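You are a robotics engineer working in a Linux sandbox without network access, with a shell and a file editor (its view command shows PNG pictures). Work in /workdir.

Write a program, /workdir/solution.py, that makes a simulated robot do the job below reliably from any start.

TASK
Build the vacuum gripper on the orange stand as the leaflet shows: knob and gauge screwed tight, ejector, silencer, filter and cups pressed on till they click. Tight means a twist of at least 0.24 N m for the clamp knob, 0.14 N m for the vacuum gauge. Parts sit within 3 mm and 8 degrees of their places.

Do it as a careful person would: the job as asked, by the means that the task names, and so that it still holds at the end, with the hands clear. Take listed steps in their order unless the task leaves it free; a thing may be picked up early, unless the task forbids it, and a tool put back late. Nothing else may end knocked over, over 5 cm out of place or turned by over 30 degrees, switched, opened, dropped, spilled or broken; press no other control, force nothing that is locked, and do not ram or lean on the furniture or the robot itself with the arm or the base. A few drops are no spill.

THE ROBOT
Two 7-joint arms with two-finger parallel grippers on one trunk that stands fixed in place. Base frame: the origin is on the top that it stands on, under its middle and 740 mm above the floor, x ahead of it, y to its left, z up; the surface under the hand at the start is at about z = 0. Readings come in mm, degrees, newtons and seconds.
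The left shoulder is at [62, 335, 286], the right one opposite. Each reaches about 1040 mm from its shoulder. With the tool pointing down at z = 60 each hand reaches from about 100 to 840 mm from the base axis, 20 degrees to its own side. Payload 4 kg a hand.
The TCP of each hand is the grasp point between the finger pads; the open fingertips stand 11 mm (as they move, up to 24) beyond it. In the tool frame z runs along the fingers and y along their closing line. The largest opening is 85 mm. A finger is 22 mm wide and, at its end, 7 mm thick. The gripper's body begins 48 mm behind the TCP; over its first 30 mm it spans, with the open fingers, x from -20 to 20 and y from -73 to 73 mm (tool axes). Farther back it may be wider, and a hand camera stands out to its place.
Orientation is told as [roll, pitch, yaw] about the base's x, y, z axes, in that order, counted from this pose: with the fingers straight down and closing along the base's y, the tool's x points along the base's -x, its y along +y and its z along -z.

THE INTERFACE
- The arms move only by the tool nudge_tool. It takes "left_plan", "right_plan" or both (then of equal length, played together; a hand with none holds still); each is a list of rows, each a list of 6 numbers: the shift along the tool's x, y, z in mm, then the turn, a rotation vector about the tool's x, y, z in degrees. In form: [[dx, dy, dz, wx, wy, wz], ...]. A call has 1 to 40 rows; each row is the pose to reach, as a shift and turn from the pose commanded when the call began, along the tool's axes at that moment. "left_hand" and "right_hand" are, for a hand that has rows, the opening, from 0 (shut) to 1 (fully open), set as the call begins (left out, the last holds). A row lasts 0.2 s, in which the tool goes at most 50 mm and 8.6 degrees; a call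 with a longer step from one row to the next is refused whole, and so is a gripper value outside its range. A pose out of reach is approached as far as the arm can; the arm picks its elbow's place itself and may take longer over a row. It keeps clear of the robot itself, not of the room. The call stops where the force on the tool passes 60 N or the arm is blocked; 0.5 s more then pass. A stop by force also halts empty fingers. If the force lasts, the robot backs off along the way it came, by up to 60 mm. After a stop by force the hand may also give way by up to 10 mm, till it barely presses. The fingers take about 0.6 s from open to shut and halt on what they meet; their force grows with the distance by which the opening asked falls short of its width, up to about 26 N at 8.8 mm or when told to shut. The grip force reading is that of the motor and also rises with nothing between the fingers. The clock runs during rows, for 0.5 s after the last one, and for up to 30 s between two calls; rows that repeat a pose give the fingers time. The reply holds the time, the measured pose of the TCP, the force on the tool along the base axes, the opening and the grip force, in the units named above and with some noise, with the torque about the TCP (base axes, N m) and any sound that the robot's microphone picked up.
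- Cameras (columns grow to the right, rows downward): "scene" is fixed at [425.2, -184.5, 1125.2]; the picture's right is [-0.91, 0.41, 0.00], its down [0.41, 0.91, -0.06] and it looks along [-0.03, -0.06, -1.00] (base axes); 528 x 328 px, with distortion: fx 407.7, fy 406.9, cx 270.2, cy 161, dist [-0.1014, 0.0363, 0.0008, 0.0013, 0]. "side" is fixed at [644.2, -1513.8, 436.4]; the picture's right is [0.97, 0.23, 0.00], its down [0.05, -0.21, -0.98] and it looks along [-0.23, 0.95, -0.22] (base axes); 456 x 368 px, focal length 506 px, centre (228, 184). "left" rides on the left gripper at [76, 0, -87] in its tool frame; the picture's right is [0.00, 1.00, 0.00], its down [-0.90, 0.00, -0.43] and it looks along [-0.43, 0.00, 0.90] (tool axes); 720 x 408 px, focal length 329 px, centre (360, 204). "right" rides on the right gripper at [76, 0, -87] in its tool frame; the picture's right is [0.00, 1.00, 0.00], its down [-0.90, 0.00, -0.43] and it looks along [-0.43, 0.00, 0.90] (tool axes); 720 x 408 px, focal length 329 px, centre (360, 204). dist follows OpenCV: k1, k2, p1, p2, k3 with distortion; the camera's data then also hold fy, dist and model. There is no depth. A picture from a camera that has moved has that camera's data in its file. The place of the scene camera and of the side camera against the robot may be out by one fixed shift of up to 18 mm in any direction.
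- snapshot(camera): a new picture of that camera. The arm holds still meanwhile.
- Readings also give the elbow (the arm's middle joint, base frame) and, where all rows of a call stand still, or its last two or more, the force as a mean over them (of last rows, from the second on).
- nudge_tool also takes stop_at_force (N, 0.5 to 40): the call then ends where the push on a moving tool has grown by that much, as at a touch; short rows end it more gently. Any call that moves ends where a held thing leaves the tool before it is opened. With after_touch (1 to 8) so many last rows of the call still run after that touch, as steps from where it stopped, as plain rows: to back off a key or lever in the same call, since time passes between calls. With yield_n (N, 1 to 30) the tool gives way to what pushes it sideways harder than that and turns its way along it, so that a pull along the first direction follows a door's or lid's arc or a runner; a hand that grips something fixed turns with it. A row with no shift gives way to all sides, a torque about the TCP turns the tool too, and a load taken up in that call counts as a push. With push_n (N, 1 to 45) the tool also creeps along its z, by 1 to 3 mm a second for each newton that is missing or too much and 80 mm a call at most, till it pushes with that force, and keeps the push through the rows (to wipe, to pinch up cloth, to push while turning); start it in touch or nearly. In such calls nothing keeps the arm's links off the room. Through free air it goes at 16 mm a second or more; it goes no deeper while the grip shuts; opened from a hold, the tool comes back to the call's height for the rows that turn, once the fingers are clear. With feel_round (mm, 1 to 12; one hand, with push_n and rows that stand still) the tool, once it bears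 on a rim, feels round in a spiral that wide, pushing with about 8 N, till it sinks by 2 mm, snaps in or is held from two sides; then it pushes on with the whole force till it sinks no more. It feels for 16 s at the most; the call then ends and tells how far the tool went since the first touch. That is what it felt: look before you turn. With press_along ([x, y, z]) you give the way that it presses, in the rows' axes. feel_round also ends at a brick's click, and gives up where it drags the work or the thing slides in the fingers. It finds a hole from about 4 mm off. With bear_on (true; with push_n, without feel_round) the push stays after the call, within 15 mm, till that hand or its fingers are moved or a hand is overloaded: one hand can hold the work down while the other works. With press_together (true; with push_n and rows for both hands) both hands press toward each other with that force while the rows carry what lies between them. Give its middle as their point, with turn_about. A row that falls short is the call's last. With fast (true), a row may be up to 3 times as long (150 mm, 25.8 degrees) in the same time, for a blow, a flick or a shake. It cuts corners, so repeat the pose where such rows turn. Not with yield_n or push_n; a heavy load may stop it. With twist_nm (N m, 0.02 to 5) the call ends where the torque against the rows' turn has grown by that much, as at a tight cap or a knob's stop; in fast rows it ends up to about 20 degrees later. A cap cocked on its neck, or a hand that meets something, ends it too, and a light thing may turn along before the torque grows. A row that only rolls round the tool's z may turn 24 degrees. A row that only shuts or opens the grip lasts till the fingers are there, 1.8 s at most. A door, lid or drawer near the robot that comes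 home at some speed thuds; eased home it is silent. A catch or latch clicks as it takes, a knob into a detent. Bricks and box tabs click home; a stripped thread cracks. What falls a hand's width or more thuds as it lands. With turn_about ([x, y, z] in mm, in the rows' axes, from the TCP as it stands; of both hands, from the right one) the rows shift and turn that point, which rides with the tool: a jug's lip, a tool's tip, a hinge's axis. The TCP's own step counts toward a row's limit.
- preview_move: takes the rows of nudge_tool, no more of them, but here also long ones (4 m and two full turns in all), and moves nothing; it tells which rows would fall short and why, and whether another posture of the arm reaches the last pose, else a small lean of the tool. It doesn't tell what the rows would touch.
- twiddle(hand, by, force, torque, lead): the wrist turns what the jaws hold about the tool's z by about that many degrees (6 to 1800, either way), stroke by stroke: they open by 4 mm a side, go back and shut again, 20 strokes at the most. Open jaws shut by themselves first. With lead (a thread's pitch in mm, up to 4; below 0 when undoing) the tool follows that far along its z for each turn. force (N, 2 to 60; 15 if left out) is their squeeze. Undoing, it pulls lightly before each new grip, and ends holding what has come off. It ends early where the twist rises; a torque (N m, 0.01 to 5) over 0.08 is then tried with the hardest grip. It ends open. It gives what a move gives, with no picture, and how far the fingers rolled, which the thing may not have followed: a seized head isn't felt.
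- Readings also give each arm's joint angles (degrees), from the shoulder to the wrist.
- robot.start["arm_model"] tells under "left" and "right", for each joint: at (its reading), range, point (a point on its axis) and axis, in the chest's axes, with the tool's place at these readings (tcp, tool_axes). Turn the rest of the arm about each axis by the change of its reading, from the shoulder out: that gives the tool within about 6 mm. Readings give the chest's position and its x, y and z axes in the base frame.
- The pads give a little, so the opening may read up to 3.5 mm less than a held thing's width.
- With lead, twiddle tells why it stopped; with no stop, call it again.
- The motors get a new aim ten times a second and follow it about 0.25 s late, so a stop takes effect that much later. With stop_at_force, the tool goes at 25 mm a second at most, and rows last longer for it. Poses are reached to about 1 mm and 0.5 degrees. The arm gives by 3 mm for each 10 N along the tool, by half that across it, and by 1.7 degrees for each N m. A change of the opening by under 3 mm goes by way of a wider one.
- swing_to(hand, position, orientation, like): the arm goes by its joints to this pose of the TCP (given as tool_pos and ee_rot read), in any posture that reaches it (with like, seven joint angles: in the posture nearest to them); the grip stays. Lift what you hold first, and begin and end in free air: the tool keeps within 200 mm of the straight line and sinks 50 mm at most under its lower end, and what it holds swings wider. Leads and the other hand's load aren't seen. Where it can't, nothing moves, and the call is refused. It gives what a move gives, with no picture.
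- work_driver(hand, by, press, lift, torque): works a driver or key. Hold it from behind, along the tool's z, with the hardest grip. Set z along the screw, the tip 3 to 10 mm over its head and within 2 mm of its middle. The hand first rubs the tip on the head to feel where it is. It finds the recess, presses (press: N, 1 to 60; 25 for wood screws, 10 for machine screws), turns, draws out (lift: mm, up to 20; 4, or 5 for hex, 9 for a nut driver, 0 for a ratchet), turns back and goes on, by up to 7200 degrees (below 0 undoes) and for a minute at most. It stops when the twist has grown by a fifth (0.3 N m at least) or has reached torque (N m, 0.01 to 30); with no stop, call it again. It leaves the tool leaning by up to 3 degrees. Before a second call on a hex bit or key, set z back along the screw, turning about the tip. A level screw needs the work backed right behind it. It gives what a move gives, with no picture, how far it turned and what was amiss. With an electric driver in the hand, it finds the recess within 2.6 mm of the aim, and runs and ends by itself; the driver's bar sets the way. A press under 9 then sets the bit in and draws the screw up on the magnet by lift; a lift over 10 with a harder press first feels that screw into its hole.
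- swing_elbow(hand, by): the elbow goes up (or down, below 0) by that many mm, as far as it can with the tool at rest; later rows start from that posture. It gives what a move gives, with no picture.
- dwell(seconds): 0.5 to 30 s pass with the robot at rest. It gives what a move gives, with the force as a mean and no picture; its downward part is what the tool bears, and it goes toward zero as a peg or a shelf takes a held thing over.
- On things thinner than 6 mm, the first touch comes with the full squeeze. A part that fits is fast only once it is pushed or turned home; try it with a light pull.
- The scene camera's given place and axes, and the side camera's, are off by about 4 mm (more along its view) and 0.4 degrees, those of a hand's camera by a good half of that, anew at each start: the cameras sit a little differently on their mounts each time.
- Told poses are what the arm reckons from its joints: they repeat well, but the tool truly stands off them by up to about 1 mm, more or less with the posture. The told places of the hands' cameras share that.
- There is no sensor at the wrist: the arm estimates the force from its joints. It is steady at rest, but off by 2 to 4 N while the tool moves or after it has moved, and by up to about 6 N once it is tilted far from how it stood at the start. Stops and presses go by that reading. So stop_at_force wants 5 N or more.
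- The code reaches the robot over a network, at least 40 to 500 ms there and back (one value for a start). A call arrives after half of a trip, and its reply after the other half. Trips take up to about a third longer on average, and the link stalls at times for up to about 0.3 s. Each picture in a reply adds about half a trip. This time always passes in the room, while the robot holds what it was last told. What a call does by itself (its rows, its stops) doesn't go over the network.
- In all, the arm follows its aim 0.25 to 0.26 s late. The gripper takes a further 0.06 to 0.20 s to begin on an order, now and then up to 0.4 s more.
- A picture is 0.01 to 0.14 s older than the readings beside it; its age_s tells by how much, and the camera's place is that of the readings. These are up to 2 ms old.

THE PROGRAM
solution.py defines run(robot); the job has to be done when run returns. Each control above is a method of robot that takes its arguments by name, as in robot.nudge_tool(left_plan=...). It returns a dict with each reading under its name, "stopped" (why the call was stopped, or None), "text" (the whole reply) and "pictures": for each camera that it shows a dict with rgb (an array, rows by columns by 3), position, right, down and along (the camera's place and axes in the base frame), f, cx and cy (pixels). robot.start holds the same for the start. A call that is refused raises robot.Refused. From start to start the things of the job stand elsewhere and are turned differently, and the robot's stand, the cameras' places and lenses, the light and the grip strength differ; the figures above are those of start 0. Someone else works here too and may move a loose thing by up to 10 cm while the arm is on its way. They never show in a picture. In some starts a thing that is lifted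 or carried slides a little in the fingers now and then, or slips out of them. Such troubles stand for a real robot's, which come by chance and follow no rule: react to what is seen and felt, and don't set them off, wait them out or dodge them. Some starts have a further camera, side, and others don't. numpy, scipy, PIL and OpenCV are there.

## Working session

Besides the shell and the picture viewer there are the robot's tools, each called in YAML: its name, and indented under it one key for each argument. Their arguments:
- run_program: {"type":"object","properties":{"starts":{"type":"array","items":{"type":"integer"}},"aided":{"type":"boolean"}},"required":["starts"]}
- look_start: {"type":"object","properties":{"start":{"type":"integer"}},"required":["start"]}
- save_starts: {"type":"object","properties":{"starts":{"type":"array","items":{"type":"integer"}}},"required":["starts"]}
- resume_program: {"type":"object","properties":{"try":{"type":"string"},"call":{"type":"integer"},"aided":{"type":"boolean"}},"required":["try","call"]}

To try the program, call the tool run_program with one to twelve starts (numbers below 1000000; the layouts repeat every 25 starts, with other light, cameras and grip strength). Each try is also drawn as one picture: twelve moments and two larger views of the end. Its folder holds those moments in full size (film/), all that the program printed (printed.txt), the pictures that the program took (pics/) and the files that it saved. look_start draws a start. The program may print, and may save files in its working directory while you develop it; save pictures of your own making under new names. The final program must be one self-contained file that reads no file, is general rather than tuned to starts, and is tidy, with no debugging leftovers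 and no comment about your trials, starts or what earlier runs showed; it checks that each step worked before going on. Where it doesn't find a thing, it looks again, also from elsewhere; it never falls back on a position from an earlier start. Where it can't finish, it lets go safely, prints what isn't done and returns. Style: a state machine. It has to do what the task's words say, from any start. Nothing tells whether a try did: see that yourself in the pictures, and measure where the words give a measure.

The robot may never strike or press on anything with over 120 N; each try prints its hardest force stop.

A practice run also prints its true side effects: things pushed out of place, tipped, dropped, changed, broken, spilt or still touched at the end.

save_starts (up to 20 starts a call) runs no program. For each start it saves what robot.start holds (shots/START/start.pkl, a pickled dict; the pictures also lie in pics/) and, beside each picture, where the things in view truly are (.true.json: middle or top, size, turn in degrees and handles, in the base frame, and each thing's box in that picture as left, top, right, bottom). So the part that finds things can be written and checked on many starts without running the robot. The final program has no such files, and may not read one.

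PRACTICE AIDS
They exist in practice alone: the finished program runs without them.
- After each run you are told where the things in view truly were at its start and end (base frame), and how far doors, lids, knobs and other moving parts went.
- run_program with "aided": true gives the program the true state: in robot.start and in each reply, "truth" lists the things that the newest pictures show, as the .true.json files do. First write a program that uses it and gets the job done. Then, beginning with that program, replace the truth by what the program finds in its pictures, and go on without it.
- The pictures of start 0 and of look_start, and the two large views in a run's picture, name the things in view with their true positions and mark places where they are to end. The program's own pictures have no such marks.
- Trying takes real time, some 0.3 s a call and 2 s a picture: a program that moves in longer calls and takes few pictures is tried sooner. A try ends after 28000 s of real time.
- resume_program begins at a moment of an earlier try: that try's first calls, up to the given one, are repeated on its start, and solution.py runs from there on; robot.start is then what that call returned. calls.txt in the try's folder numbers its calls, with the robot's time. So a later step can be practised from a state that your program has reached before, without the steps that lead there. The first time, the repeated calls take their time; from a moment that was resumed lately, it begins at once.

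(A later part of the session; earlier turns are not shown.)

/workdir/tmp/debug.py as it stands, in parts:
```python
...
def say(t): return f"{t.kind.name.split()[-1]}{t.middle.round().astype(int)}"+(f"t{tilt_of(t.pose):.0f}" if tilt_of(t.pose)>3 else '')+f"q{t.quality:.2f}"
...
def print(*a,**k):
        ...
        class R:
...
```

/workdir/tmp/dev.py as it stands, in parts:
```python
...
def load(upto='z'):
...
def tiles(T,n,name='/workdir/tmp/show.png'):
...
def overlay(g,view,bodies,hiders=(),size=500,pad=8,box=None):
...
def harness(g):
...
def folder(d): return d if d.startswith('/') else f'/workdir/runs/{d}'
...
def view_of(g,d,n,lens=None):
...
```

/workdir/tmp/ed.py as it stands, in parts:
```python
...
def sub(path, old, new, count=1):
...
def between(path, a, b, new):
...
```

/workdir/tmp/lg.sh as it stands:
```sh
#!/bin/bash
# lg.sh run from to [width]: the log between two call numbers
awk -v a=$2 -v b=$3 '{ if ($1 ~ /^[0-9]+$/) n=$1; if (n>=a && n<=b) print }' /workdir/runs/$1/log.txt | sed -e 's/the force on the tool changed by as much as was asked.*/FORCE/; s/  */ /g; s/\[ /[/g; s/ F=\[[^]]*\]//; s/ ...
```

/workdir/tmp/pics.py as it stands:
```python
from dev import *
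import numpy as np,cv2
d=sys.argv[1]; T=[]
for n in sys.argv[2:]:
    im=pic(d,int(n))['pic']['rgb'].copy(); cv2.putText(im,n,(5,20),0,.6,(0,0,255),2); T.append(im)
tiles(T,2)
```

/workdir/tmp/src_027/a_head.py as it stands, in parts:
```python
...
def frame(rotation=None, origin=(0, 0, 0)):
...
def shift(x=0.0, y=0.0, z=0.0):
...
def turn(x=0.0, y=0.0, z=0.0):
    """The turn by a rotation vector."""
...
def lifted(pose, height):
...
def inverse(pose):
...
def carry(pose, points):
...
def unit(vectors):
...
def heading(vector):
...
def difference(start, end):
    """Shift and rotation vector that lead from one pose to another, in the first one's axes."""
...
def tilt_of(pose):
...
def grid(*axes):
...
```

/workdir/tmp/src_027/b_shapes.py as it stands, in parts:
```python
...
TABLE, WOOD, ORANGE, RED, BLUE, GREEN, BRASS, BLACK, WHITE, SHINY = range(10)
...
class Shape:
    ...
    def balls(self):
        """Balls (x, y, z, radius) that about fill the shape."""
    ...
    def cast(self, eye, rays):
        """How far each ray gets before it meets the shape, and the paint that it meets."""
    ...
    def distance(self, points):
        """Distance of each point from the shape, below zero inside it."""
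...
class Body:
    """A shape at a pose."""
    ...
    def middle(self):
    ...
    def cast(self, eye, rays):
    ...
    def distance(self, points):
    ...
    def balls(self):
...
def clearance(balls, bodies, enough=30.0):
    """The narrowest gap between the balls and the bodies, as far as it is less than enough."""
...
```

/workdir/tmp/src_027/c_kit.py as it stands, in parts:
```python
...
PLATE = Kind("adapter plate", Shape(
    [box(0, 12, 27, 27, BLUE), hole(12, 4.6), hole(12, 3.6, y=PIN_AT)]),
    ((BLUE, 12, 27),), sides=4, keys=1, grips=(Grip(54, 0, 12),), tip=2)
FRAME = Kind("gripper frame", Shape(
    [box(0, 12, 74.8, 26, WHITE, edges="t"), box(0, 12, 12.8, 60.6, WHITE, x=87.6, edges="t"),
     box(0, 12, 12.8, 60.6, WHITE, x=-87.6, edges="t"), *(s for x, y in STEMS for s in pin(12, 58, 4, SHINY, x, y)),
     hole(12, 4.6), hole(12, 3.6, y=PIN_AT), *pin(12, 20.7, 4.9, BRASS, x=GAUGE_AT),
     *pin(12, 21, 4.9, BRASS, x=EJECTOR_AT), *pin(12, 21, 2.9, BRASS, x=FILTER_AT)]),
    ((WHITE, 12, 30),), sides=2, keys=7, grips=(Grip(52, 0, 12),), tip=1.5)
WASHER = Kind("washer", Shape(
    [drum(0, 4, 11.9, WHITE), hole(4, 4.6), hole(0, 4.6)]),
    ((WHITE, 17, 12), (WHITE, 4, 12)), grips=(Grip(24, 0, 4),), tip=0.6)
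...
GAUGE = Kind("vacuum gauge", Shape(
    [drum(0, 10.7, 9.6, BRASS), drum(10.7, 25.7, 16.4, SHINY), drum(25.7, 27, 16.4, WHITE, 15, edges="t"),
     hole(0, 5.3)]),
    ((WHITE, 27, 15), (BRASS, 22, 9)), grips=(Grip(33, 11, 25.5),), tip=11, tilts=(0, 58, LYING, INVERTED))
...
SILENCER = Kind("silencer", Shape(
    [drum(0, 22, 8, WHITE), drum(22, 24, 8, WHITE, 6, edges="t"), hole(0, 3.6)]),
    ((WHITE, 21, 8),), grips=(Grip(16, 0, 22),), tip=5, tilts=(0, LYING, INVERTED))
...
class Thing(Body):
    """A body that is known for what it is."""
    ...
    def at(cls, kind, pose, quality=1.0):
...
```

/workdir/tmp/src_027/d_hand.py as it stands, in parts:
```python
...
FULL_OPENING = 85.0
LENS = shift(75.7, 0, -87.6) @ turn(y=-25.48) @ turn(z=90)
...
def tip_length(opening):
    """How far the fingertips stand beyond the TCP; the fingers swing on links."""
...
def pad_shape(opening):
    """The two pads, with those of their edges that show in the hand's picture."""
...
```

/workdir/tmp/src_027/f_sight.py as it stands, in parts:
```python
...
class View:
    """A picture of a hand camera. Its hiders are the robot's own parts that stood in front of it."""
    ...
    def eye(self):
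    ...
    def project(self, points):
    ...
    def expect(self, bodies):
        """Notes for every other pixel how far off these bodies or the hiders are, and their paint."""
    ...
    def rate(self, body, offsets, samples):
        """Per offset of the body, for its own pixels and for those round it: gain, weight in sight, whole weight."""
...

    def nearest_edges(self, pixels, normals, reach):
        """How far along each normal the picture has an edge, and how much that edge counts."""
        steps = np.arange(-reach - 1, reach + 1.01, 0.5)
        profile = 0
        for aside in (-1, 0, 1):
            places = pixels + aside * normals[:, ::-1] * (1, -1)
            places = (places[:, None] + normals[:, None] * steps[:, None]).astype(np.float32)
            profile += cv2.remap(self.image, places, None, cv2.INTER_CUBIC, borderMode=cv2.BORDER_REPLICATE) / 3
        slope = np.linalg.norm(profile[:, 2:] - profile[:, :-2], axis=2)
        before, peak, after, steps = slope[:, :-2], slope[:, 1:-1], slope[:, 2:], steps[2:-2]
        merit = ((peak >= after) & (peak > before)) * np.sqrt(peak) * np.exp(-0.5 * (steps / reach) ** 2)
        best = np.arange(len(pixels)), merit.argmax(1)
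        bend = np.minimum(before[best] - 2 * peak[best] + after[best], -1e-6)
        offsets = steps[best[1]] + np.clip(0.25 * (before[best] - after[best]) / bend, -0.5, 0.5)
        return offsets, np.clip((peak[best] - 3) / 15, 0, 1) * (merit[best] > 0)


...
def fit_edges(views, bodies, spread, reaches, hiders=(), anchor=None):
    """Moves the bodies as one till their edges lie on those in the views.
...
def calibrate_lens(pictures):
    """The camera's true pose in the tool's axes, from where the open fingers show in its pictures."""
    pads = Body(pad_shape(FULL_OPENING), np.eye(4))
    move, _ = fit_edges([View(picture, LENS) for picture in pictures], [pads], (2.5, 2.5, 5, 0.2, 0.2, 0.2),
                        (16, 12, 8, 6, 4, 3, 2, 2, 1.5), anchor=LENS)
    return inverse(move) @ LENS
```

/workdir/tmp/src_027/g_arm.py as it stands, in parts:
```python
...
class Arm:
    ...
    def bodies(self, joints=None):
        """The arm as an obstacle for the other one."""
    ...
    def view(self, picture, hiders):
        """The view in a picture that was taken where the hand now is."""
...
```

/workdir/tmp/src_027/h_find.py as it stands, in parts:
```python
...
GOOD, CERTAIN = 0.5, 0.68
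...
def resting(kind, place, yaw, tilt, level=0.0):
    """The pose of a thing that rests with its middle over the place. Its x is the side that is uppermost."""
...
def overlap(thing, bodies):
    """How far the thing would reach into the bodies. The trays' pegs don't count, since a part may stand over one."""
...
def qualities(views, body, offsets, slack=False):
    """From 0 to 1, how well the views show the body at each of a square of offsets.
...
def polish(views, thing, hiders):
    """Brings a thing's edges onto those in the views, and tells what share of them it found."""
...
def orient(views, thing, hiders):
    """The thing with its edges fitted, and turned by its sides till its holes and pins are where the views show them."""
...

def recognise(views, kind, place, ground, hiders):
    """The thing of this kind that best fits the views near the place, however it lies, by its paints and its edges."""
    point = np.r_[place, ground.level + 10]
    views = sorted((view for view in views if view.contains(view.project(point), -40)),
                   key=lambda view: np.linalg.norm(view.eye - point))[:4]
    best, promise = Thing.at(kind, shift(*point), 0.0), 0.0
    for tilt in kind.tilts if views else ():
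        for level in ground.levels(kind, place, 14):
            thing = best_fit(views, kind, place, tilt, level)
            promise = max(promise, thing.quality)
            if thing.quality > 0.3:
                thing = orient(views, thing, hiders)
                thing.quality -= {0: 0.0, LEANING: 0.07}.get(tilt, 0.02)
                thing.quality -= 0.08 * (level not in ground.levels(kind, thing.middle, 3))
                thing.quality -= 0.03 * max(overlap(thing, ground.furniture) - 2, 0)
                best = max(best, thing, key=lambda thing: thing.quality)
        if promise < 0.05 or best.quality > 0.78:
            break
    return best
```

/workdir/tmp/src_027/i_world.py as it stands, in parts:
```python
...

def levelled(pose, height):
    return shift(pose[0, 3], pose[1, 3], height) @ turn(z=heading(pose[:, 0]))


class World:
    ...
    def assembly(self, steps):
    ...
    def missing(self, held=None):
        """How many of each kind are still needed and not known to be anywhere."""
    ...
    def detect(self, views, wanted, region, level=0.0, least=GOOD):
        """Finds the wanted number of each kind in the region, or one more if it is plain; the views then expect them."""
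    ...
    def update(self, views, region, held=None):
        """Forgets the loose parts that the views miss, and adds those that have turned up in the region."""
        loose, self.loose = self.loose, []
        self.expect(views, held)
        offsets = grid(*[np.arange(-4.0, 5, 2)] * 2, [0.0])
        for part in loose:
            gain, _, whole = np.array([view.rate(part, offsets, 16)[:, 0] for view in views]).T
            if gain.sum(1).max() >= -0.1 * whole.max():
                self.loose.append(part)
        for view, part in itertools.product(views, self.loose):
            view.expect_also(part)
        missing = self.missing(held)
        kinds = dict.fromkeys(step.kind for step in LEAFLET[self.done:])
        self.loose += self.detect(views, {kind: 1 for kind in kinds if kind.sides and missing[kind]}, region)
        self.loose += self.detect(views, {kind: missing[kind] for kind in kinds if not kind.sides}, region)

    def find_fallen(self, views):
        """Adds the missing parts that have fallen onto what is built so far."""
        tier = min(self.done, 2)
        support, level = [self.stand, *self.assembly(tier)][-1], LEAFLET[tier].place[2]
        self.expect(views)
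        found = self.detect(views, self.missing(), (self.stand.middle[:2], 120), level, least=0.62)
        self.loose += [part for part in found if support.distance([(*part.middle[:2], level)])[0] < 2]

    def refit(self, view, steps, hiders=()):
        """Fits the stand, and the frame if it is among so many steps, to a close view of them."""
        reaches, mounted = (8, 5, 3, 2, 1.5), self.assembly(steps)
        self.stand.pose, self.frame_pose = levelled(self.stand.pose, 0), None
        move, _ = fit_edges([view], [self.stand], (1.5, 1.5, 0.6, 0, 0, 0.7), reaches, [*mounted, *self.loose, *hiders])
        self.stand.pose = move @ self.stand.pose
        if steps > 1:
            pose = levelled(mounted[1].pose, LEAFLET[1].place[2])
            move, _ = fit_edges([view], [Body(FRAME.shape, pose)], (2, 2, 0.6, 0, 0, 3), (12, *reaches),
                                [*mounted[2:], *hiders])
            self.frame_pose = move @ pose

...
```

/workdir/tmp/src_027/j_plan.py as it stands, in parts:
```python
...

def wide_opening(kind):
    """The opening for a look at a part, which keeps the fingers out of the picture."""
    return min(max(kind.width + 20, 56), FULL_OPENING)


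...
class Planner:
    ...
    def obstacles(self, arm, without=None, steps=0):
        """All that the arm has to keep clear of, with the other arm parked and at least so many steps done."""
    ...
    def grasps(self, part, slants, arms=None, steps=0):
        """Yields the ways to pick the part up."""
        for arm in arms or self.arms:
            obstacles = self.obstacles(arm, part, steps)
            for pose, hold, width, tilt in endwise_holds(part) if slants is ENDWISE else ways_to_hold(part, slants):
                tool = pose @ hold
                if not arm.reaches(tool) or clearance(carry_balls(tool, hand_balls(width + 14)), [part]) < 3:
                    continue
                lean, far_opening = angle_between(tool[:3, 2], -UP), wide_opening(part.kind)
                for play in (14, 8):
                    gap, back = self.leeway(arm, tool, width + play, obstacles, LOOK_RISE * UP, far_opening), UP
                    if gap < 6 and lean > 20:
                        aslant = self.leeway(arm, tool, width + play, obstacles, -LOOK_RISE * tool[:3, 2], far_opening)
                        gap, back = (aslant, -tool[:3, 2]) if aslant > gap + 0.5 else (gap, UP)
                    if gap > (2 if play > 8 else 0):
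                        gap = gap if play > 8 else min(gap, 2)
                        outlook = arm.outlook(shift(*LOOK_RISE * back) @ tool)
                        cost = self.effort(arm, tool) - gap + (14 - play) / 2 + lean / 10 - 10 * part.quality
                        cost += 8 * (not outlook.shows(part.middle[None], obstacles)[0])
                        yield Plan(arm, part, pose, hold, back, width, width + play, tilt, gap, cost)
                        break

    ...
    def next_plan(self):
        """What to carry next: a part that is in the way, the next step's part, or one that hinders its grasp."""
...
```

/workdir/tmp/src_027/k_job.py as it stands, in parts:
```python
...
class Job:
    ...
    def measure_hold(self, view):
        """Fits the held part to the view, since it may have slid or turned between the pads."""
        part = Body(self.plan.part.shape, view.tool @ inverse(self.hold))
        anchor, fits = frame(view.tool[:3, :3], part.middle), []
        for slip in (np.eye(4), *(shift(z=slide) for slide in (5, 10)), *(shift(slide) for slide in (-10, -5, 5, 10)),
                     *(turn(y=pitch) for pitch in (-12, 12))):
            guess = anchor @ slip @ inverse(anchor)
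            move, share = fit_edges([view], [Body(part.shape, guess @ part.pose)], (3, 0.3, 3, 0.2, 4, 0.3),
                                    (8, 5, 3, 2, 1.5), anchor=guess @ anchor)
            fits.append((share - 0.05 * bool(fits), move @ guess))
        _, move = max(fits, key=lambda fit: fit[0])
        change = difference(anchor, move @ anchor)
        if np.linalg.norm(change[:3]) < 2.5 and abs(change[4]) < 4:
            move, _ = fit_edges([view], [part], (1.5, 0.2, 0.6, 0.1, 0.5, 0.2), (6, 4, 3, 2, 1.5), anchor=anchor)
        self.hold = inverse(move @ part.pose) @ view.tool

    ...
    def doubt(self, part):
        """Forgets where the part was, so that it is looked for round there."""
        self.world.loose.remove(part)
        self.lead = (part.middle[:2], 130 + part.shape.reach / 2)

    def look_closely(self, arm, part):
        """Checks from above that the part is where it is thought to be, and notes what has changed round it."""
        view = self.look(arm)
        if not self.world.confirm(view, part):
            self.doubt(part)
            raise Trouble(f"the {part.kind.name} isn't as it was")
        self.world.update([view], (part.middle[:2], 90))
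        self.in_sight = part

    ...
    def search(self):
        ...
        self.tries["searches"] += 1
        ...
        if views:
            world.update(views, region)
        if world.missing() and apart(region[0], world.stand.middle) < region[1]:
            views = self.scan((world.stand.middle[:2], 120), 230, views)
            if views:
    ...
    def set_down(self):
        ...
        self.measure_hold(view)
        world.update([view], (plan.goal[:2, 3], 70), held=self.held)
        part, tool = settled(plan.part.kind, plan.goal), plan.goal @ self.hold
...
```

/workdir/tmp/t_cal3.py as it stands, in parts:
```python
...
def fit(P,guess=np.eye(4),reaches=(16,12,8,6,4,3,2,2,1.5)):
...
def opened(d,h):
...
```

```bash
cd /workdir/tmp && python3 pics.py 028_start608 34 39 44 52 && cp show.png show1.png && python3 pics.py 028_start607 25 26 27 28; cd ..; tmp/lg.sh 028_start608 128 134 200| sed 's/ head pan.*\]//';  tmp/lg.sh 028_start608 151 158 200| sed 's/ head pan.*\]//'; head -c 2500 runs/028_start607/log.txt >/dev/null; grep -m1 "stand\[" runs/028_start607/log.txt | sed 's/  */ /g' | cut -c1-700
```

```text
 128 picture 34 left approach
== choose (step 0, call 128)
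 plan left plate[200 -378 5]q0.79 slant 30 open 68 gap 10 -> [470. -400. 0.] cpu 4.8
== grasp (step 0, call 128)
 129 nudge l {'left_hand': 0.8} p=[200.3 -377.7 74.9] r=[0.2 -29.9 -121. ] w=68 
 130 nudge l {'stop_at_force': 8} p=[200.1 -377.6 24.1] r=[0.1 -29.9 -120.9] w=68 
 131 nudge l {'left_hand': 0} p=[201. -377.4 24.5] r=[0.2 -29.9 -121. ] w=54.1 
 132 nudge l p=[200.4 -377.3 36.8] r=[0.2 -29.9 -121. ] w=54.1 
== carry (step 0, call 132)
 133 nudge l p=[200.5 -376.9 86.8] r=[0.2 -29.8 -121. ] w=0 stopped in row 4 (left hand): the held thing left the tool; the commanded pose is now the measured one
 TROUBLE the adapter plate has slipped out of the fingers
 PRINT carry: the adapter plate has slipped out of the fingers
== recover (step 0, call 133)
 134 nudge l p=[218. -347. 147.8] r=[0.2 -29.9 -121. ] w=0 
== choose (step 0, call 134)
== search (step 0, call 134)
 151 picture 39 left approach
== choose (step 0, call 151)
 plan left plate[201 -379 6]q0.84 slant 30 open 68 gap 10 -> [470. -400. 0.] cpu 4.1
== grasp (step 0, call 151)
 152 nudge l {'left_hand': 0.8} p=[202. -378.3 76. ] r=[0. 30. 59.6] w=68.3 
 153 nudge l {'stop_at_force': 8} p=[201.9 -378.3 25.3] r=[0.1 30. 59.6] w=68.3 
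 154 nudge l {'left_hand': 0} p=[201.9 -378.4 25.6] r=[0.1 30. 59.6] w=54.1 
 155 nudge l p=[201.8 -378. 37.5] r=[0. 30. 59.6] w=54.1 
== carry (step 0, call 155)
 156 nudge l p=[201.7 -378. 87.5] r=[0. 30. 59.6] w=54.1 
 157 swing l p=[462.9 -399.5 99.3] r=[0.1 29.7 88.5] w=0 [55. 71. 2. 30. -23. 57. 45.] stopped (left hand): the held thing left the tool; the commanded pose is now the measured one
 TROUBLE the adapter plate has slipped out of the fingers
 PRINT carry: the adapter plate has slipped out of the fingers
== recover (step 0, call 157)
 158 nudge l p=[462.3 -399.6 149.9] r=[0.2 29.7 88.5] w=0 
== choose (step 0, call 158)
== search (step 0, call 158)
 stand[ 352 -200 41]q0.87 tray[ 384 -445 9]q0.83 tray[392 55 8]q0.76 rest[ 251 -199 6]q0.72 frame[237 77 29]q0.93 plate[ 212 -106 6]q0.92 sleeve[345 -88 18]q0.91 sleeve[374 268 18]q0.91 ejector[ 273 -295 17]q0.91 sleeve[282 -94 18]q0.90 silencer[ 389 -293 12]q0.89 cup[ 452 -144 14]q0.88 cup[ 447 -208 14]q0.88 cup[ 408 -432 23]q0.85 filter[ 393 -354 26]q0.81 sleeve[436 -17 9]t90q0.81 washer[ 251 -199 15]q0.80 gauge[ 529 -483 14]q0.78 knob[ 289 -480 8]q0.76 cup[ 254 -560 14]q0.75 cpu 18.8
```

View /workdir/tmp/show1.png

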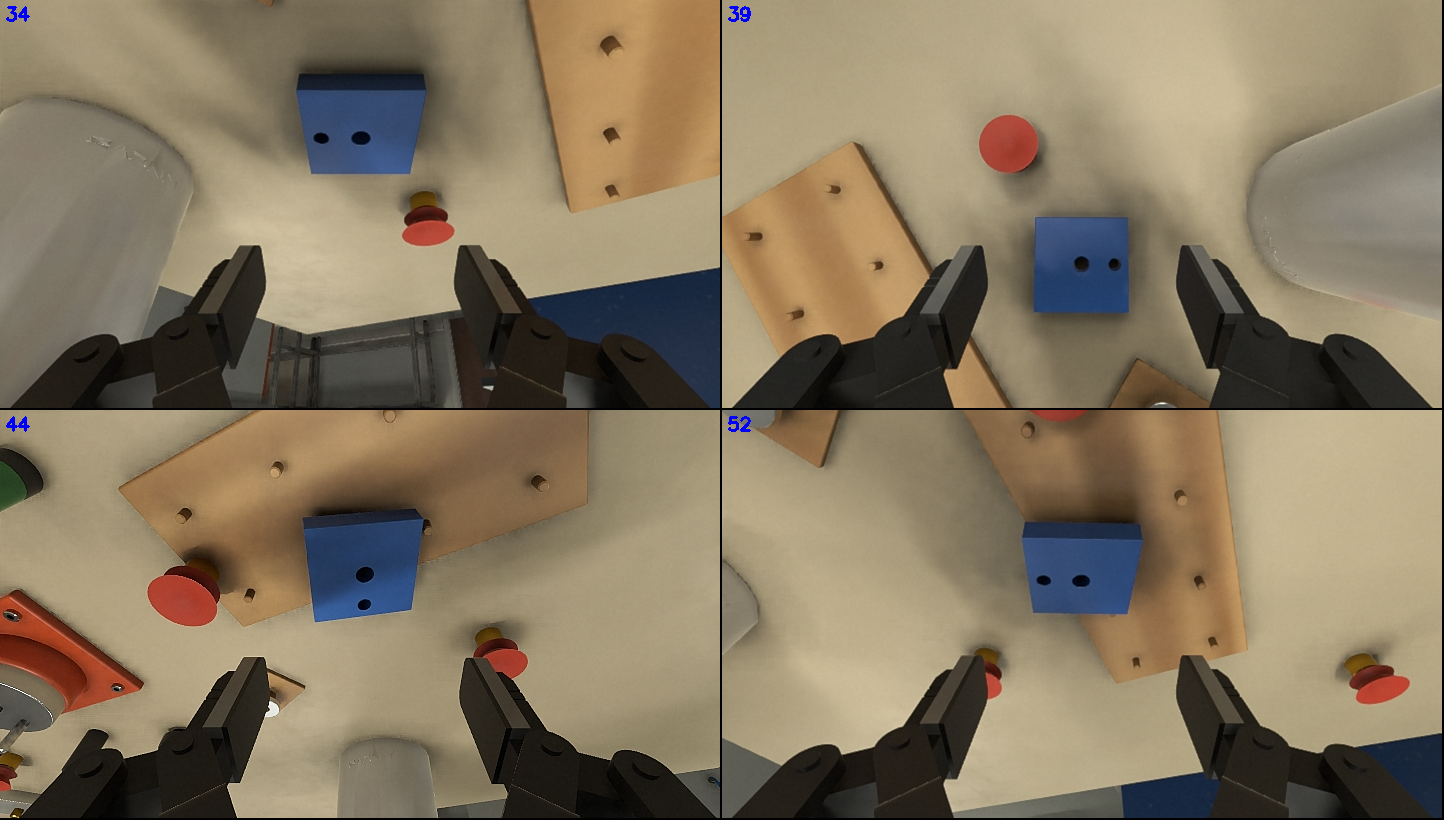

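View /workdir/tmp/show.png

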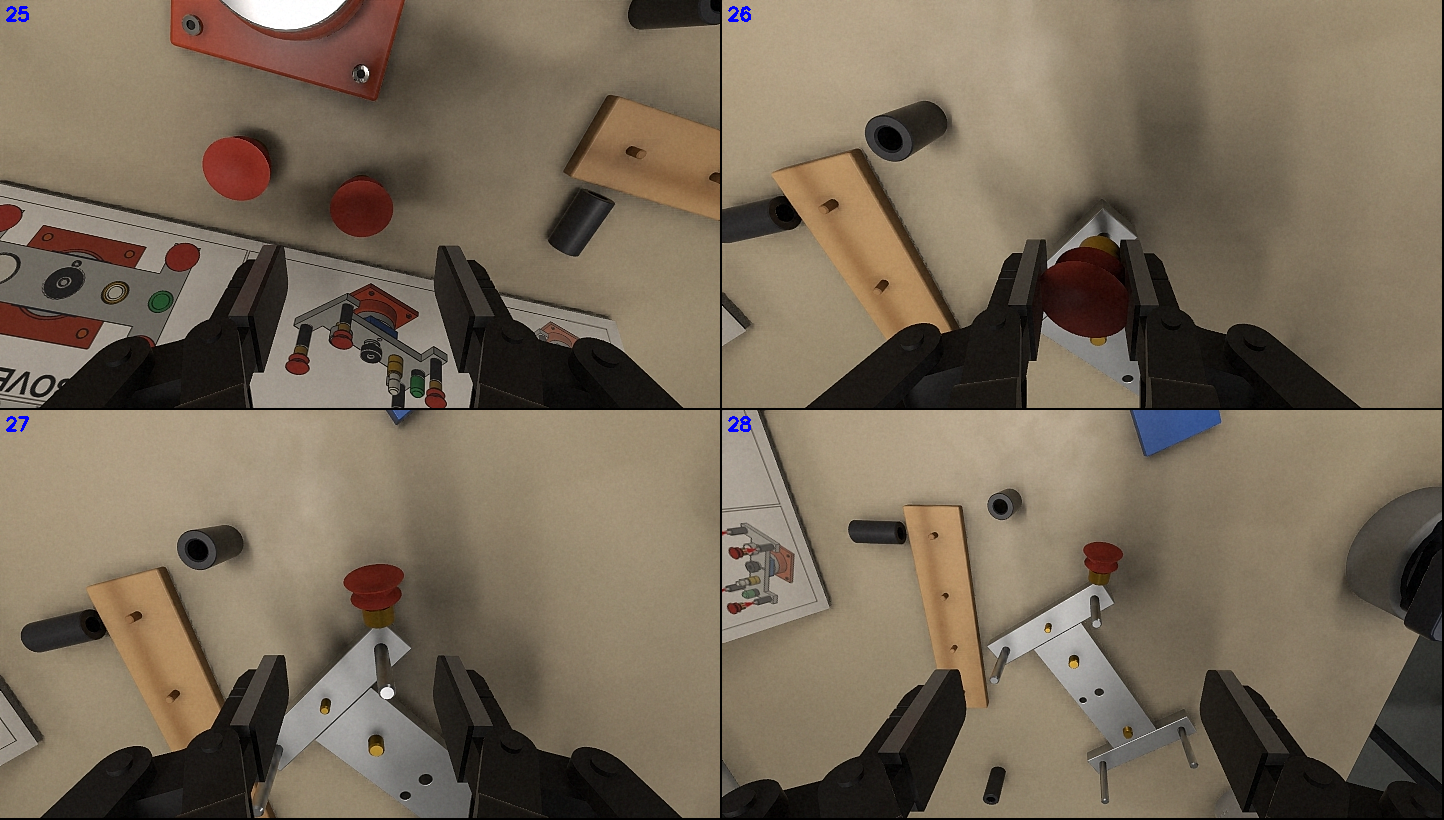

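```bash
cd /workdir/tmp && cat > t_lost.py <<'E'
# for every run: parts that vanish from the list of loose parts between states, other than the planned one
from dev import *
import numpy as np,re
for d in sorted(sum((glob.glob(f'/workdir/runs/{r}_start*') for r in sys.argv[1:]),[])):
    F=sorted(glob.glob(d+'/s[0-9]*.pkl'),key=lambda f:(int(os.path.basename(f)[1:5]),os.path.getmtime(f))); prev=None; out=[]
    for f in F:
        s=pickle.load(open(f,'rb')); J=s['job']
        if prev:
            P=prev['job']
            for k,pose,q in P['loose']:
                if P['plan'] and np.allclose(P['plan']['part'][1],pose): continue
                if not any(k==k2 and np.linalg.norm(pose[:3,3]-p2[:3,3])<25 for k2,p2,_ in J['loose']):
                    out.append(f"{os.path.basename(pf)[1:-4]}:{k.split()[-1]}{pose[:2,3].round().astype(int)}")
        prev,pf=s,f
    print(d[-12:],' '.join(out))
E
python3 t_lost.py 027 028
```

```text
027_start441 
027_start469 
027_start500 
027_start501 
027_start502 
027_start503 
027_start504 
027_start505 
027_start506 
027_start513 
027_start516 
027_start524 0340_approach:sleeve[261 291]
028_start607 0092_set_down:frame[237  77]
028_start608 
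028_start609 
028_start610 
028_start611 
028_start612 
028_start614 
028_start615 
028_start617 
028_start618 
028_start620 
028_start621 
```

```bash
cd /workdir && tmp/lg.sh 028_start607 80 100 160| sed 's/ head pan.*\]//' | grep -i "picture\|==\|plan"; cd tmp; cat > t_607.py <<'E'
from dev import *
import numpy as np
np.set_printoptions(suppress=True,precision=2,linewidth=200)
g={}; exec(load(),g); harness(g); globals().update({k:v for k,v in g.items() if not k.startswith('__')})
T=[]
for n in (23,24):
    job,v,e=view_of(g,'028_start607',n); w=job.world
    fr=[p for p in w.loose if p.kind is FRAME]
    if not fr: print(n,'no frame'); continue
    fr=fr[0]; loose,w.loose=w.loose,[]; w.expect([v],job.held if job.holding else None)
    offsets = grid(*[np.arange(-4.0, 5, 2)] * 2, [0.0])
    r=v.rate(fr,offsets,16)[:,0]; print(n,e['state'],r[r[:,0].argmax()])
    im=v.rgb.copy(); T.append(overlay(g,v,[fr],box=(0,0,720,408),size=720)); T.append(np.repeat(((v.paints[WHITE]-v.paints[TABLE])*63+127).astype(np.uint8)[...,None],3,2))
tiles(T,2)
E
OMP_NUM_THREADS=1 python3 t_607.py
```

```text
 82 picture 21 left set_down
== choose (step 0, call 82)
 plan left sleeve[345 -88 18]q0.91 slant 0 open 32 gap 10 -> [330. -40. 0.1] cpu 1.3
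== approach (step 0, call 82)
 85 picture 22 left approach
== choose (step 0, call 85)
 plan left sleeve[345 -88 18]q0.74 slant 0 open 32 gap 10 -> [330. -40. 0.1] cpu 0.7
== grasp (step 0, call 85)
== carry (step 0, call 89)
== set_down (step 0, call 92)
 93 picture 23 left set_down
 99 picture 24 left set_down
== choose (step 0, call 99)
 plan left cup[452 -144 14]q0.88 slant 0 open 46 gap 10 -> [270. 20. 0.1] cpu 1.9
== approach (step 0, call 99)
23 set_down [40192.69 40192.69 80117.42]
24 set_down [-19963.69  34040.12  61341.13]
```

View /workdir/tmp/show.png

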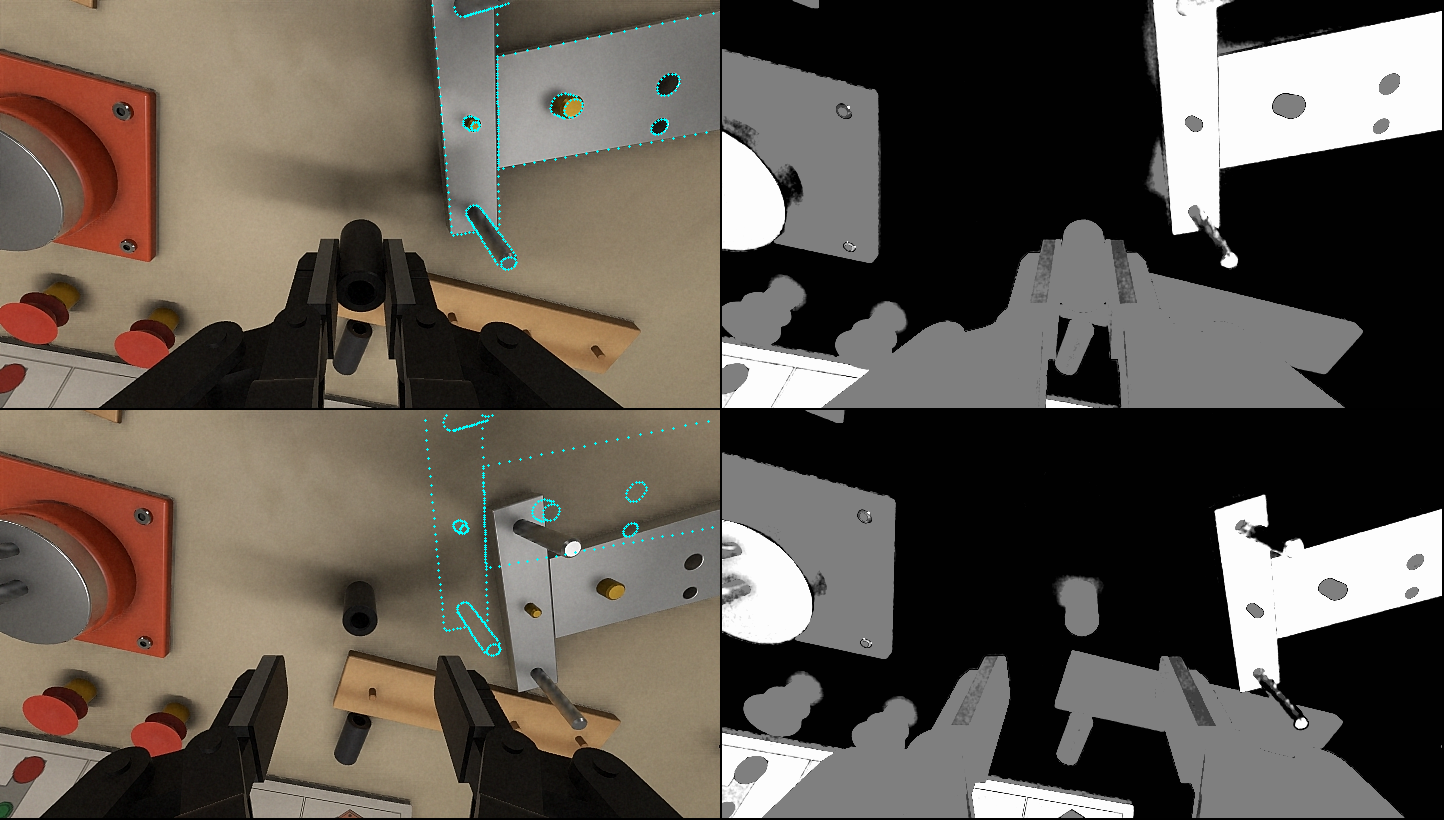

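```bash
cd /workdir/tmp && cat ed.py && cat > e2.py <<'E'
from ed import *
sub('f_sight','''    pads = Body(pad_shape(FULL_OPENING), np.eye(4))
    move, _ = fit_edges([View(picture, LENS) for picture in pictures], [pads], (2.5, 2.5, 5, 0.2, 0.2, 0.2),
                        (16, 12, 8, 6, 4, 3, 2, 2, 1.5), anchor=LENS)
    return inverse(move) @ LENS
''','''    views, pads, fits = [View(picture, LENS) for picture in pictures], pad_shape(FULL_OPENING), []
    for offset in grid((0, -4, 4), (0, -4, 4), (0, -6, 6)):
        guess = LENS @ shift(*offset) @ inverse(LENS)
        move, share = fit_edges(views, [Body(pads, guess)], (2.5, 2.5, 5, 0.2, 0.2, 0.2), (12, 8, 6, 4, 3, 2, 2, 1.5),
                                anchor=guess @ LENS)
        fits.append((share - 0.03 * bool(fits), inverse(move @ guess) @ LENS))
    return max(fits, key=lambda fit: fit[0])[1]
''')
sub('k_job','''        anchor, fits = frame(view.tool[:3, :3], part.middle), []
''','''        anchor, fits = frame(view.tool[:3, :3], part.middle), []
        opening = self.plan.arm.opening
        pad = carry(view.tool, grid(range(-11, 12, 2), [opening / 2], tip_length(opening) - np.arange(0, 35, 2)))
''')
sub('k_job','''            fits.append((share - 0.05 * bool(fits), move @ guess))
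        _, move''','''            touches = Body(part.shape, move @ guess @ part.pose).distance(pad).min() < 2
            fits.append((touches * share - 0.05 * bool(fits), move @ guess))
        _, move''')
E
python3 e2.py; cat > t_cal4.py <<'E'
from t_cal3 import *
for d in sorted(glob.glob('/workdir/runs/02[78]_start*')):
    st=pickle.load(open(d+'/first.pkl','rb'))
    for h in ('left','right'):
        P=[st['pictures'][h]]+opened(d,h)
        t=time.time(); a=calibrate_lens(P[:2]); t=time.time()-t; c,sc=fit(P,LENS@inverse(a),(3,2,2,1.5))
        print(difference(LENS,a)[:3].round(1),round(np.linalg.norm(difference(a,c)[:3]),2),round(sc,2),round(t,1),end='; ')
E
OMP_NUM_THREADS=1 python3 t_cal4.py
```

```text
def P(path): return path if '.' in path else f'/workdir/src/{path}.py'
def sub(path, old, new, count=1):
    path=P(path); s=open(path).read()
    assert s.count(old)>=1, (path, old)
    assert count!=1 or s.count(old)==1, (path, old, s.count(old))
    open(path,'w').write(s.replace(old,new))
def between(path, a, b, new):
    path=P(path); s=open(path).read(); i=s.index(a); j=s.index(b,i) if b else len(s)
    open(path,'w').write(s[:i]+new+s[j:])
[0.2 1.  0.8] 0.24 0.98 0.7; [ 0.6  1.3 -0.3] 0.13 0.96 0.7; [ 0.1 -1.3  1.3] 0.45 0.98 0.8; [0.2 0.3 1.2] 0.06 0.96 0.7; [-2.1  1.5  1.5] 0.17 0.95 0.7; [ 0.6  1.  -4.4] 0.11 0.95 0.7; [ 0.9 -2.6 -1.4] 0.08 0.97 0.7; [ 1.7  1.3 -4.2] 0.15 0.97 0.6; [0.1 0.3 0.9] 0.28 0.98 0.7; [-1.1 -0.4  0.3] 0.11 0.97 0.6; [ 1.4 -0.6 -1.1] 0.12 0.95 0.6; [-0.5 -2.2 -5.6] 0.11 0.98 0.6; [ 0.2  0.9 -0.4] 0.29 0.96 0.8; [ 1.1 -1.5  7.1] 0.22 0.98 0.7; [ 0.6 -1.3 -1. ] 0.08 0.96 0.7; [-2.7 -0.6 -0.8] 0.06 0.98 0.7; [-2.4 -0.3 -4.2] 0.16 0.96 0.7; [-0.3  2.5  3.8] 0.1 0.98 0.7; [0.3 1.2 3.9] 0.09 0.97 0.6; [-0.5 -0.2  1.9] 0.13 0.95 0.6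; [-0.2 -1.4 -5.8] 0.11 0.98 0.6; [ 1.  -1.2  2.1] 0.1 0.96 0.6; [ 0.5 -1.8  5.3] 0.16 0.98 0.6; [ 2.9  1.4 -3.5] 0.16 0.96 0.7; [-0.3 -1.2  4.4] 0.21 0.98 0.6; [ 0.6 -0.7 -1.8] 0.15 0.95 0.7; [ 0.2  1.  -2.4] 0.08 0.98 0.7; [-1.7 -0.2 -1.4] 0.19 1.0 0.7; [ 4.2 -2.1 -5.2] 0.12 0.98 0.7; [-0.8  1.1  1.7] 0.36 0.98 0.6; [-0.7  0.5 -1.2] 0.05 0.97 0.7; [-0.4 -2.2 -1.9] 0.17 0.96 0.6; [-2.  -1.7 -0.4] 0.3 0.98 0.6; [-0.1  1.   1.6] 0.08 0.98 0.7; [1.3 2.9 1.8] 0.24 0.95 0.6; [-2.1  2.2  2.8] 0.16 0.95 0.6; [-0.7  1.  -4.6] 0.2 0.97 0.6; [-0.9 -2.   2.2] 0.1 0.96 0.6; [ 0.8 -0.9 -2.3] 0.07 0.97 0.6; [0.2 0.2 2.2] 0.19 0.97 0.6; [-0.6 -2.  -3.1] 0.22 0.96 0.6; [ 1.1 -2.8 -2. ] 0.07 0.97 0.8; [-1.7 -1.   0.4] 0.15 0.99 0.6; [0.7 0.8 3.3] 0.08 0.96 0.7; [-1.  -0.9 -2.8] 0.21 0.99 0.6; [ 1.2  1.6 -3.2] 0.34 0.96 0.7; [ 0.7 -0.2 -1.4] 0.31 0.97 0.6; [-0.3  0.4 -4.4] 0.18 0.96 0.7; 
```

```bash
cd /workdir/tmp && cat > t_608.py <<'E'
from dev import *
import numpy as np
np.set_printoptions(suppress=True,precision=2,linewidth=200)
g={}; exec(load(),g); harness(g); globals().update({k:v for k,v in g.items() if not k.startswith('__')})
T=[]
for n in (44,48,52,56,60,64,68,72):
    job,v,e=view_of(g,'028_start608',n); w=job.world; p=job.plan.part
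    v.expect(w.bodies(p))
    a=Thing.at(p.kind,p.pose); s0=polish([v],a,w.bodies(p))
    move,s1=fit_edges([v],[a],(3,3,3,8,8,6),(8,6,4,3,2,1.5),w.bodies(p),shift(*a.middle)); b=Thing.at(p.kind,move@a.pose)
    print(n,p.middle,round(s0,2),round(s1,2),b.middle,round(tilt_of(b.pose)),round(heading(b.pose[:,2])),qualities([v],b,np.zeros((1,3))))
    T.append(overlay(g,v,[b],size=300,pad=20))
tiles(T,4)
E
OMP_NUM_THREADS=1 python3 t_608.py
```

```text
44 [ 295.33 -401.35   15.76] 0.37 0.99 [ 297.78 -401.68   19.85] 11 -112 [0.73]
48 [ 297.5  -401.45   16.24] 0.4 0.99 [ 297.73 -401.78   19.97] 11 -112 [0.77]
52 [ 297.67 -401.06   16.15] 0.44 0.46 [ 298.65 -398.72   19.44] 1 -149 [0.7]
56 [ 297.59 -400.95   16.24] 0.43 0.42 [ 299.43 -397.3    19.19] 1 -153 [0.47]
60 [ 298.12 -401.23   16.31] 0.45 0.99 [ 298.01 -401.22   19.76] 12 -118 [0.8]
64 [ 298.32 -402.41   16.  ] 0.58 0.99 [ 297.39 -401.51   19.64] 11 -110 [0.73]
68 [ 298.33 -402.33   16.  ] 0.33 0.96 [ 297.5  -402.04   20.31] 11 -112 [0.8]
72 [ 298.34 -402.28   15.9 ] 0.56 1.0 [ 297.85 -401.53   19.54] 11 -114 [0.72]
```

View /workdir/tmp/show.png

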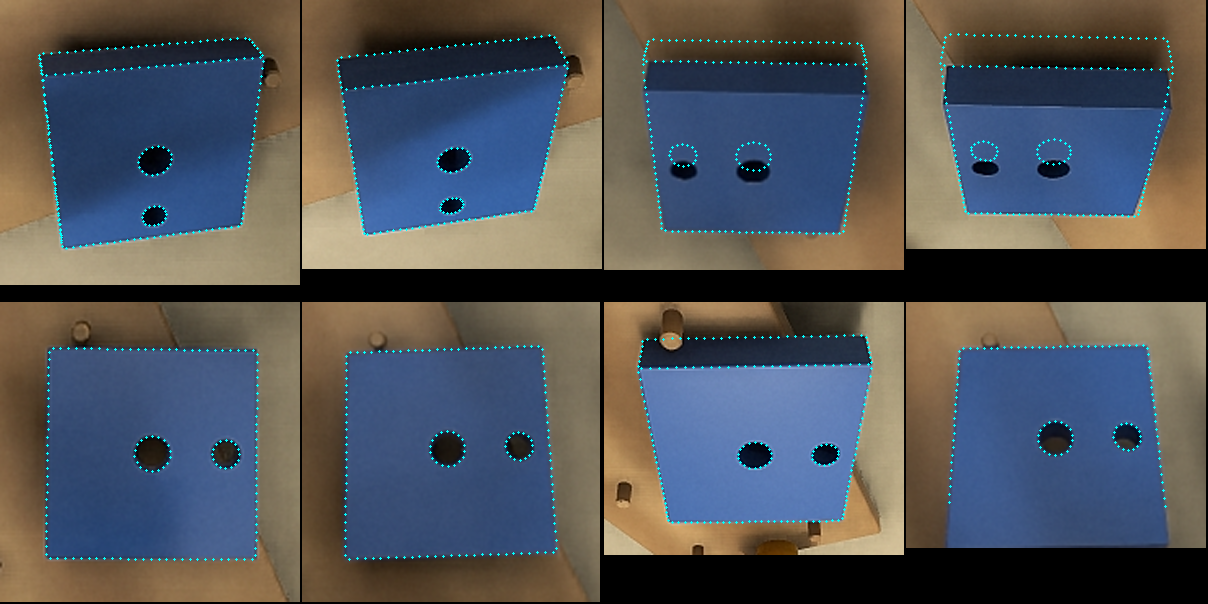

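```bash
cd /workdir/tmp && cat > e3.py <<'E'
from ed import *
sub('f_sight','''    def nearest_edges(self, pixels, normals, reach):''','''    def strange_edges(self):
        """From 0 to 1 for each pixel: how near it is to an edge that lies where none is expected."""
        slope = cv2.morphologyEx(self.image, cv2.MORPH_GRADIENT, np.ones((3, 3))).max(-1)
        steps = cv2.morphologyEx(np.minimum(self.cover, 1e4) + 50 * self.ground.astype(np.float32), cv2.MORPH_GRADIENT,
                                 np.ones((3, 3)))
        plain = cv2.resize(((steps < 8) & (self.ground != SHINY)).astype(np.float32), tuple(self.size))
        return cv2.GaussianBlur(plain * np.clip((slope - 8) / 20, 0, 1), (0, 0), 1)

    def nearest_edges(self, pixels, normals, reach):''')
sub('h_find','''def recognise(views, kind, place, ground, hiders):''','''def propped(views, thing, hiders):
    """A flat thing as it best fits the views with one side resting on something."""
    anchor, lean, fits = shift(*thing.middle), math.degrees(6 / thing.shape.reach), []
    for yaw in range(0, 360, 60):
        pose = lifted(anchor, 3) @ turn(z=yaw) @ turn(y=lean) @ turn(z=-yaw) @ inverse(anchor) @ thing.pose
        move, share = fit_edges(views, [Body(thing.shape, pose)], (3, 3, 3, lean, lean, 6 * bool(thing.kind.sides)),
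                                (8, 6, 4, 3, 2, 1.5), hiders, anchor)
        fits.append((share, move @ pose))
    thing = Thing.at(thing.kind, max(fits, key=lambda fit: fit[0])[1])
    thing.quality = qualities(views, thing, np.zeros((1, 3)))[0]
    return orient(views, thing, hiders)


def outlined(views, kind, places, hiders):
    """The thing of this kind that best fits the views at one of the places, by its edges alone."""
    maps, centre, options = [view.strange_edges() for view in views], places.mean(0), []
    for tilt in kind.tilts:
        for yaw in range(0, 360, 20 if tilt % 180 else 360):
            body, merit = Body(kind.shape, resting(kind, centre, yaw, tilt, centre[2])), 0
            for view, edges in zip(views, maps):
                points = carry(body.pose, kind.shape.edges(carry(inverse(body.pose), view.eye))[::2, :3])
                depth, _ = body.cast(view.eye, unit(points - view.eye))
                points = points[depth > np.linalg.norm(points - view.eye, axis=1) - 0.7]
                pixels = view.project(points + (places - centre)[:, None]).astype(np.float32)
                merit += cv2.remap(edges, pixels, None, cv2.INTER_LINEAR).mean(1)
            options.append((merit.max(), Thing.at(kind, shift(*places[merit.argmax()] - centre) @ body.pose)))
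    things = [thing for _, thing in sorted(options, key=lambda option: -option[0])[:6]]
    for thing in things:
        thing.quality = polish(views, thing, hiders)
    return max(things, key=lambda thing: thing.quality)


def recognise(views, kind, place, ground, hiders):''')
sub('h_find','''        if promise < 0.05 or best.quality > 0.78:
            break
    return best
''','''        if promise < 0.05 or best.quality > 0.78:
            break
    if kind in (PLATE, FRAME, WASHER) and 0.3 < best.quality < CERTAIN:
        thing = propped(views, best, hiders)
        thing.quality -= 0.1
        best = max(best, thing, key=lambda thing: thing.quality)
    return best
''')
sub('i_world','''        """Forgets the loose parts that the views miss, and adds those that have turned up in the region."""''',
'''        """Forgets the loose parts that the views miss, adds those that have turned up, and returns those that are lost."""''')
sub('i_world','''for kind in kinds if not kind.sides}, region)
''','''for kind in kinds if not kind.sides}, region)
        return [part for part in loose if part not in self.loose and self.missing(held)[part.kind]]
''')
between('i_world','    def find_fallen(self, views):','    def refit(','''    def find_fallen(self, views):
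        """Adds the missing parts that have fallen onto what is built. No paint sets a white one off against the frame."""
        tier = min(self.done, 2)
        support = [self.stand, *self.assembly(tier)][-1]
        level = support.pose[2, 3] + (40, 12, 12)[tier]
        self.expect(views)
        found = self.detect(views, self.missing(), (self.stand.middle[:2], 120), level, least=0.62)
        self.loose += [part for part in found if support.distance([(*part.middle[:2], level)])[0] < 2]
        places = grid(*(np.arange(-110, 110, 2.0) + middle for middle in support.middle[:2]), [level])
        places = places[support.distance(places) < 1]
        for kind in (kind for kind in self.missing() if kind in (WASHER, GAUGE, SILENCER)):
            part = outlined(views, kind, places, self.bodies())
            if part.quality > 0.6 and overlap(part, self.bodies()) < 3:
                self.loose.append(part)

''')
sub('j_plan','''            obstacles = self.obstacles(arm, part, steps)
            for pose, hold''','''            obstacles = [Body(body.shape, lifted(body.pose, -3)) if bears(body, part) else body
                         for body in self.obstacles(arm, part, steps)]
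            for pose, hold''')
sub('j_plan','''def wide_opening(kind):''','''def bears(body, part):
    """Whether the body is the plate or the frame with the part lying on it, so that the fingertips may come close."""
    return (body.shape in (PLATE.shape, FRAME.shape) and part.middle[2] > body.pose[2, 3] + 12
            and clearance(part.balls(), [body]) < 2)


def wide_opening(kind):''')
sub('i_world','''def levelled(pose, height):''','''def surroundings(part):
    """The region in which to look for a part that isn't where it was."""
    return part.middle[:2], 130 + part.shape.reach / 2


def levelled(pose, height):''')
sub('k_job','''        self.lead = (part.middle[:2], 130 + part.shape.reach / 2)
''','''        self.lead = surroundings(part)

    def notice(self, views, region, held=None):
        """Notes what has changed in the region. A part that has left its place is looked for before the next trip."""
        for part in self.world.update(views, region, held):
            self.lead = surroundings(part)
''')
sub('k_job','self.world.update([view], (part.middle[:2], 90))','self.notice([view], (part.middle[:2], 90))')
sub('k_job','            world.update(views, region)\n','            self.notice(views, region)\n')
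sub('k_job','world.update([view], (plan.goal[:2, 3], 70), held=self.held)','self.notice([view], (plan.goal[:2, 3], 70), self.held)')
E
python3 e3.py; cat > t_fall.py <<'E'
# t_fall.py run n...: the search on these pictures
from dev import *
import numpy as np
np.set_printoptions(suppress=True,precision=1,linewidth=200)
g={}; exec(load(),g); harness(g); globals().update({k:v for k,v in g.items() if not k.startswith('__')})
d=sys.argv[1]; R=[view_of(g,d,int(n)) for n in sys.argv[2:]]; job=R[-1][0]; V=[r[1] for r in R]; w=job.world
if '609' in d:
    from t_cal3 import opened
    st=pickle.load(open(folder(d)+'/first.pkl','rb')); lens=calibrate_lens([st['pictures']['left']]+opened(folder(d),'left')[:1])
    for v in V:
        if v.hand=='left': v.pose=v.tool@lens
    w.refit(V[-1],2); w.refit(V[-1],2)
o=outlined
def spy(*a):
    t=time.time(); r=o(*a); print('outlined',say(r),round(overlap(r,w.bodies()),1),round(time.time()-t,1)); return r
g['outlined']=spy
print(w.done,{k.name:n for k,n in w.missing().items()}); old=list(w.loose)
w.find_fallen(V); new=[p for p in w.loose if p not in old]; print([say(p) for p in new])
T=[]
for v in V[:3]: T+= [overlay(g,v,[*w.assembly(2)[1:],*new],size=420), ]; 
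for v in V[:3]: T+=[cv2.resize(np.repeat((v.strange_edges()*255).astype(np.uint8)[...,None],3,2),(420,238))]
tiles(T,3)
t=time.time(); p=job.planner.next_plan(); print(p and (p.arm.name,say(p.part),p.gap,p.opening,p.step is not None),time.time()-t)
E
OMP_NUM_THREADS=1 python3 t_fall.py 028_start609 50 51 52 53 54 55 56 57
```

```text
2 {'washer': 1}
['washer[ 330 -212   67]q0.65']
('left', 'washer[ 330 -212   67]q0.65', 3.3477493380735863, 38, True) 0.308882474899292
```

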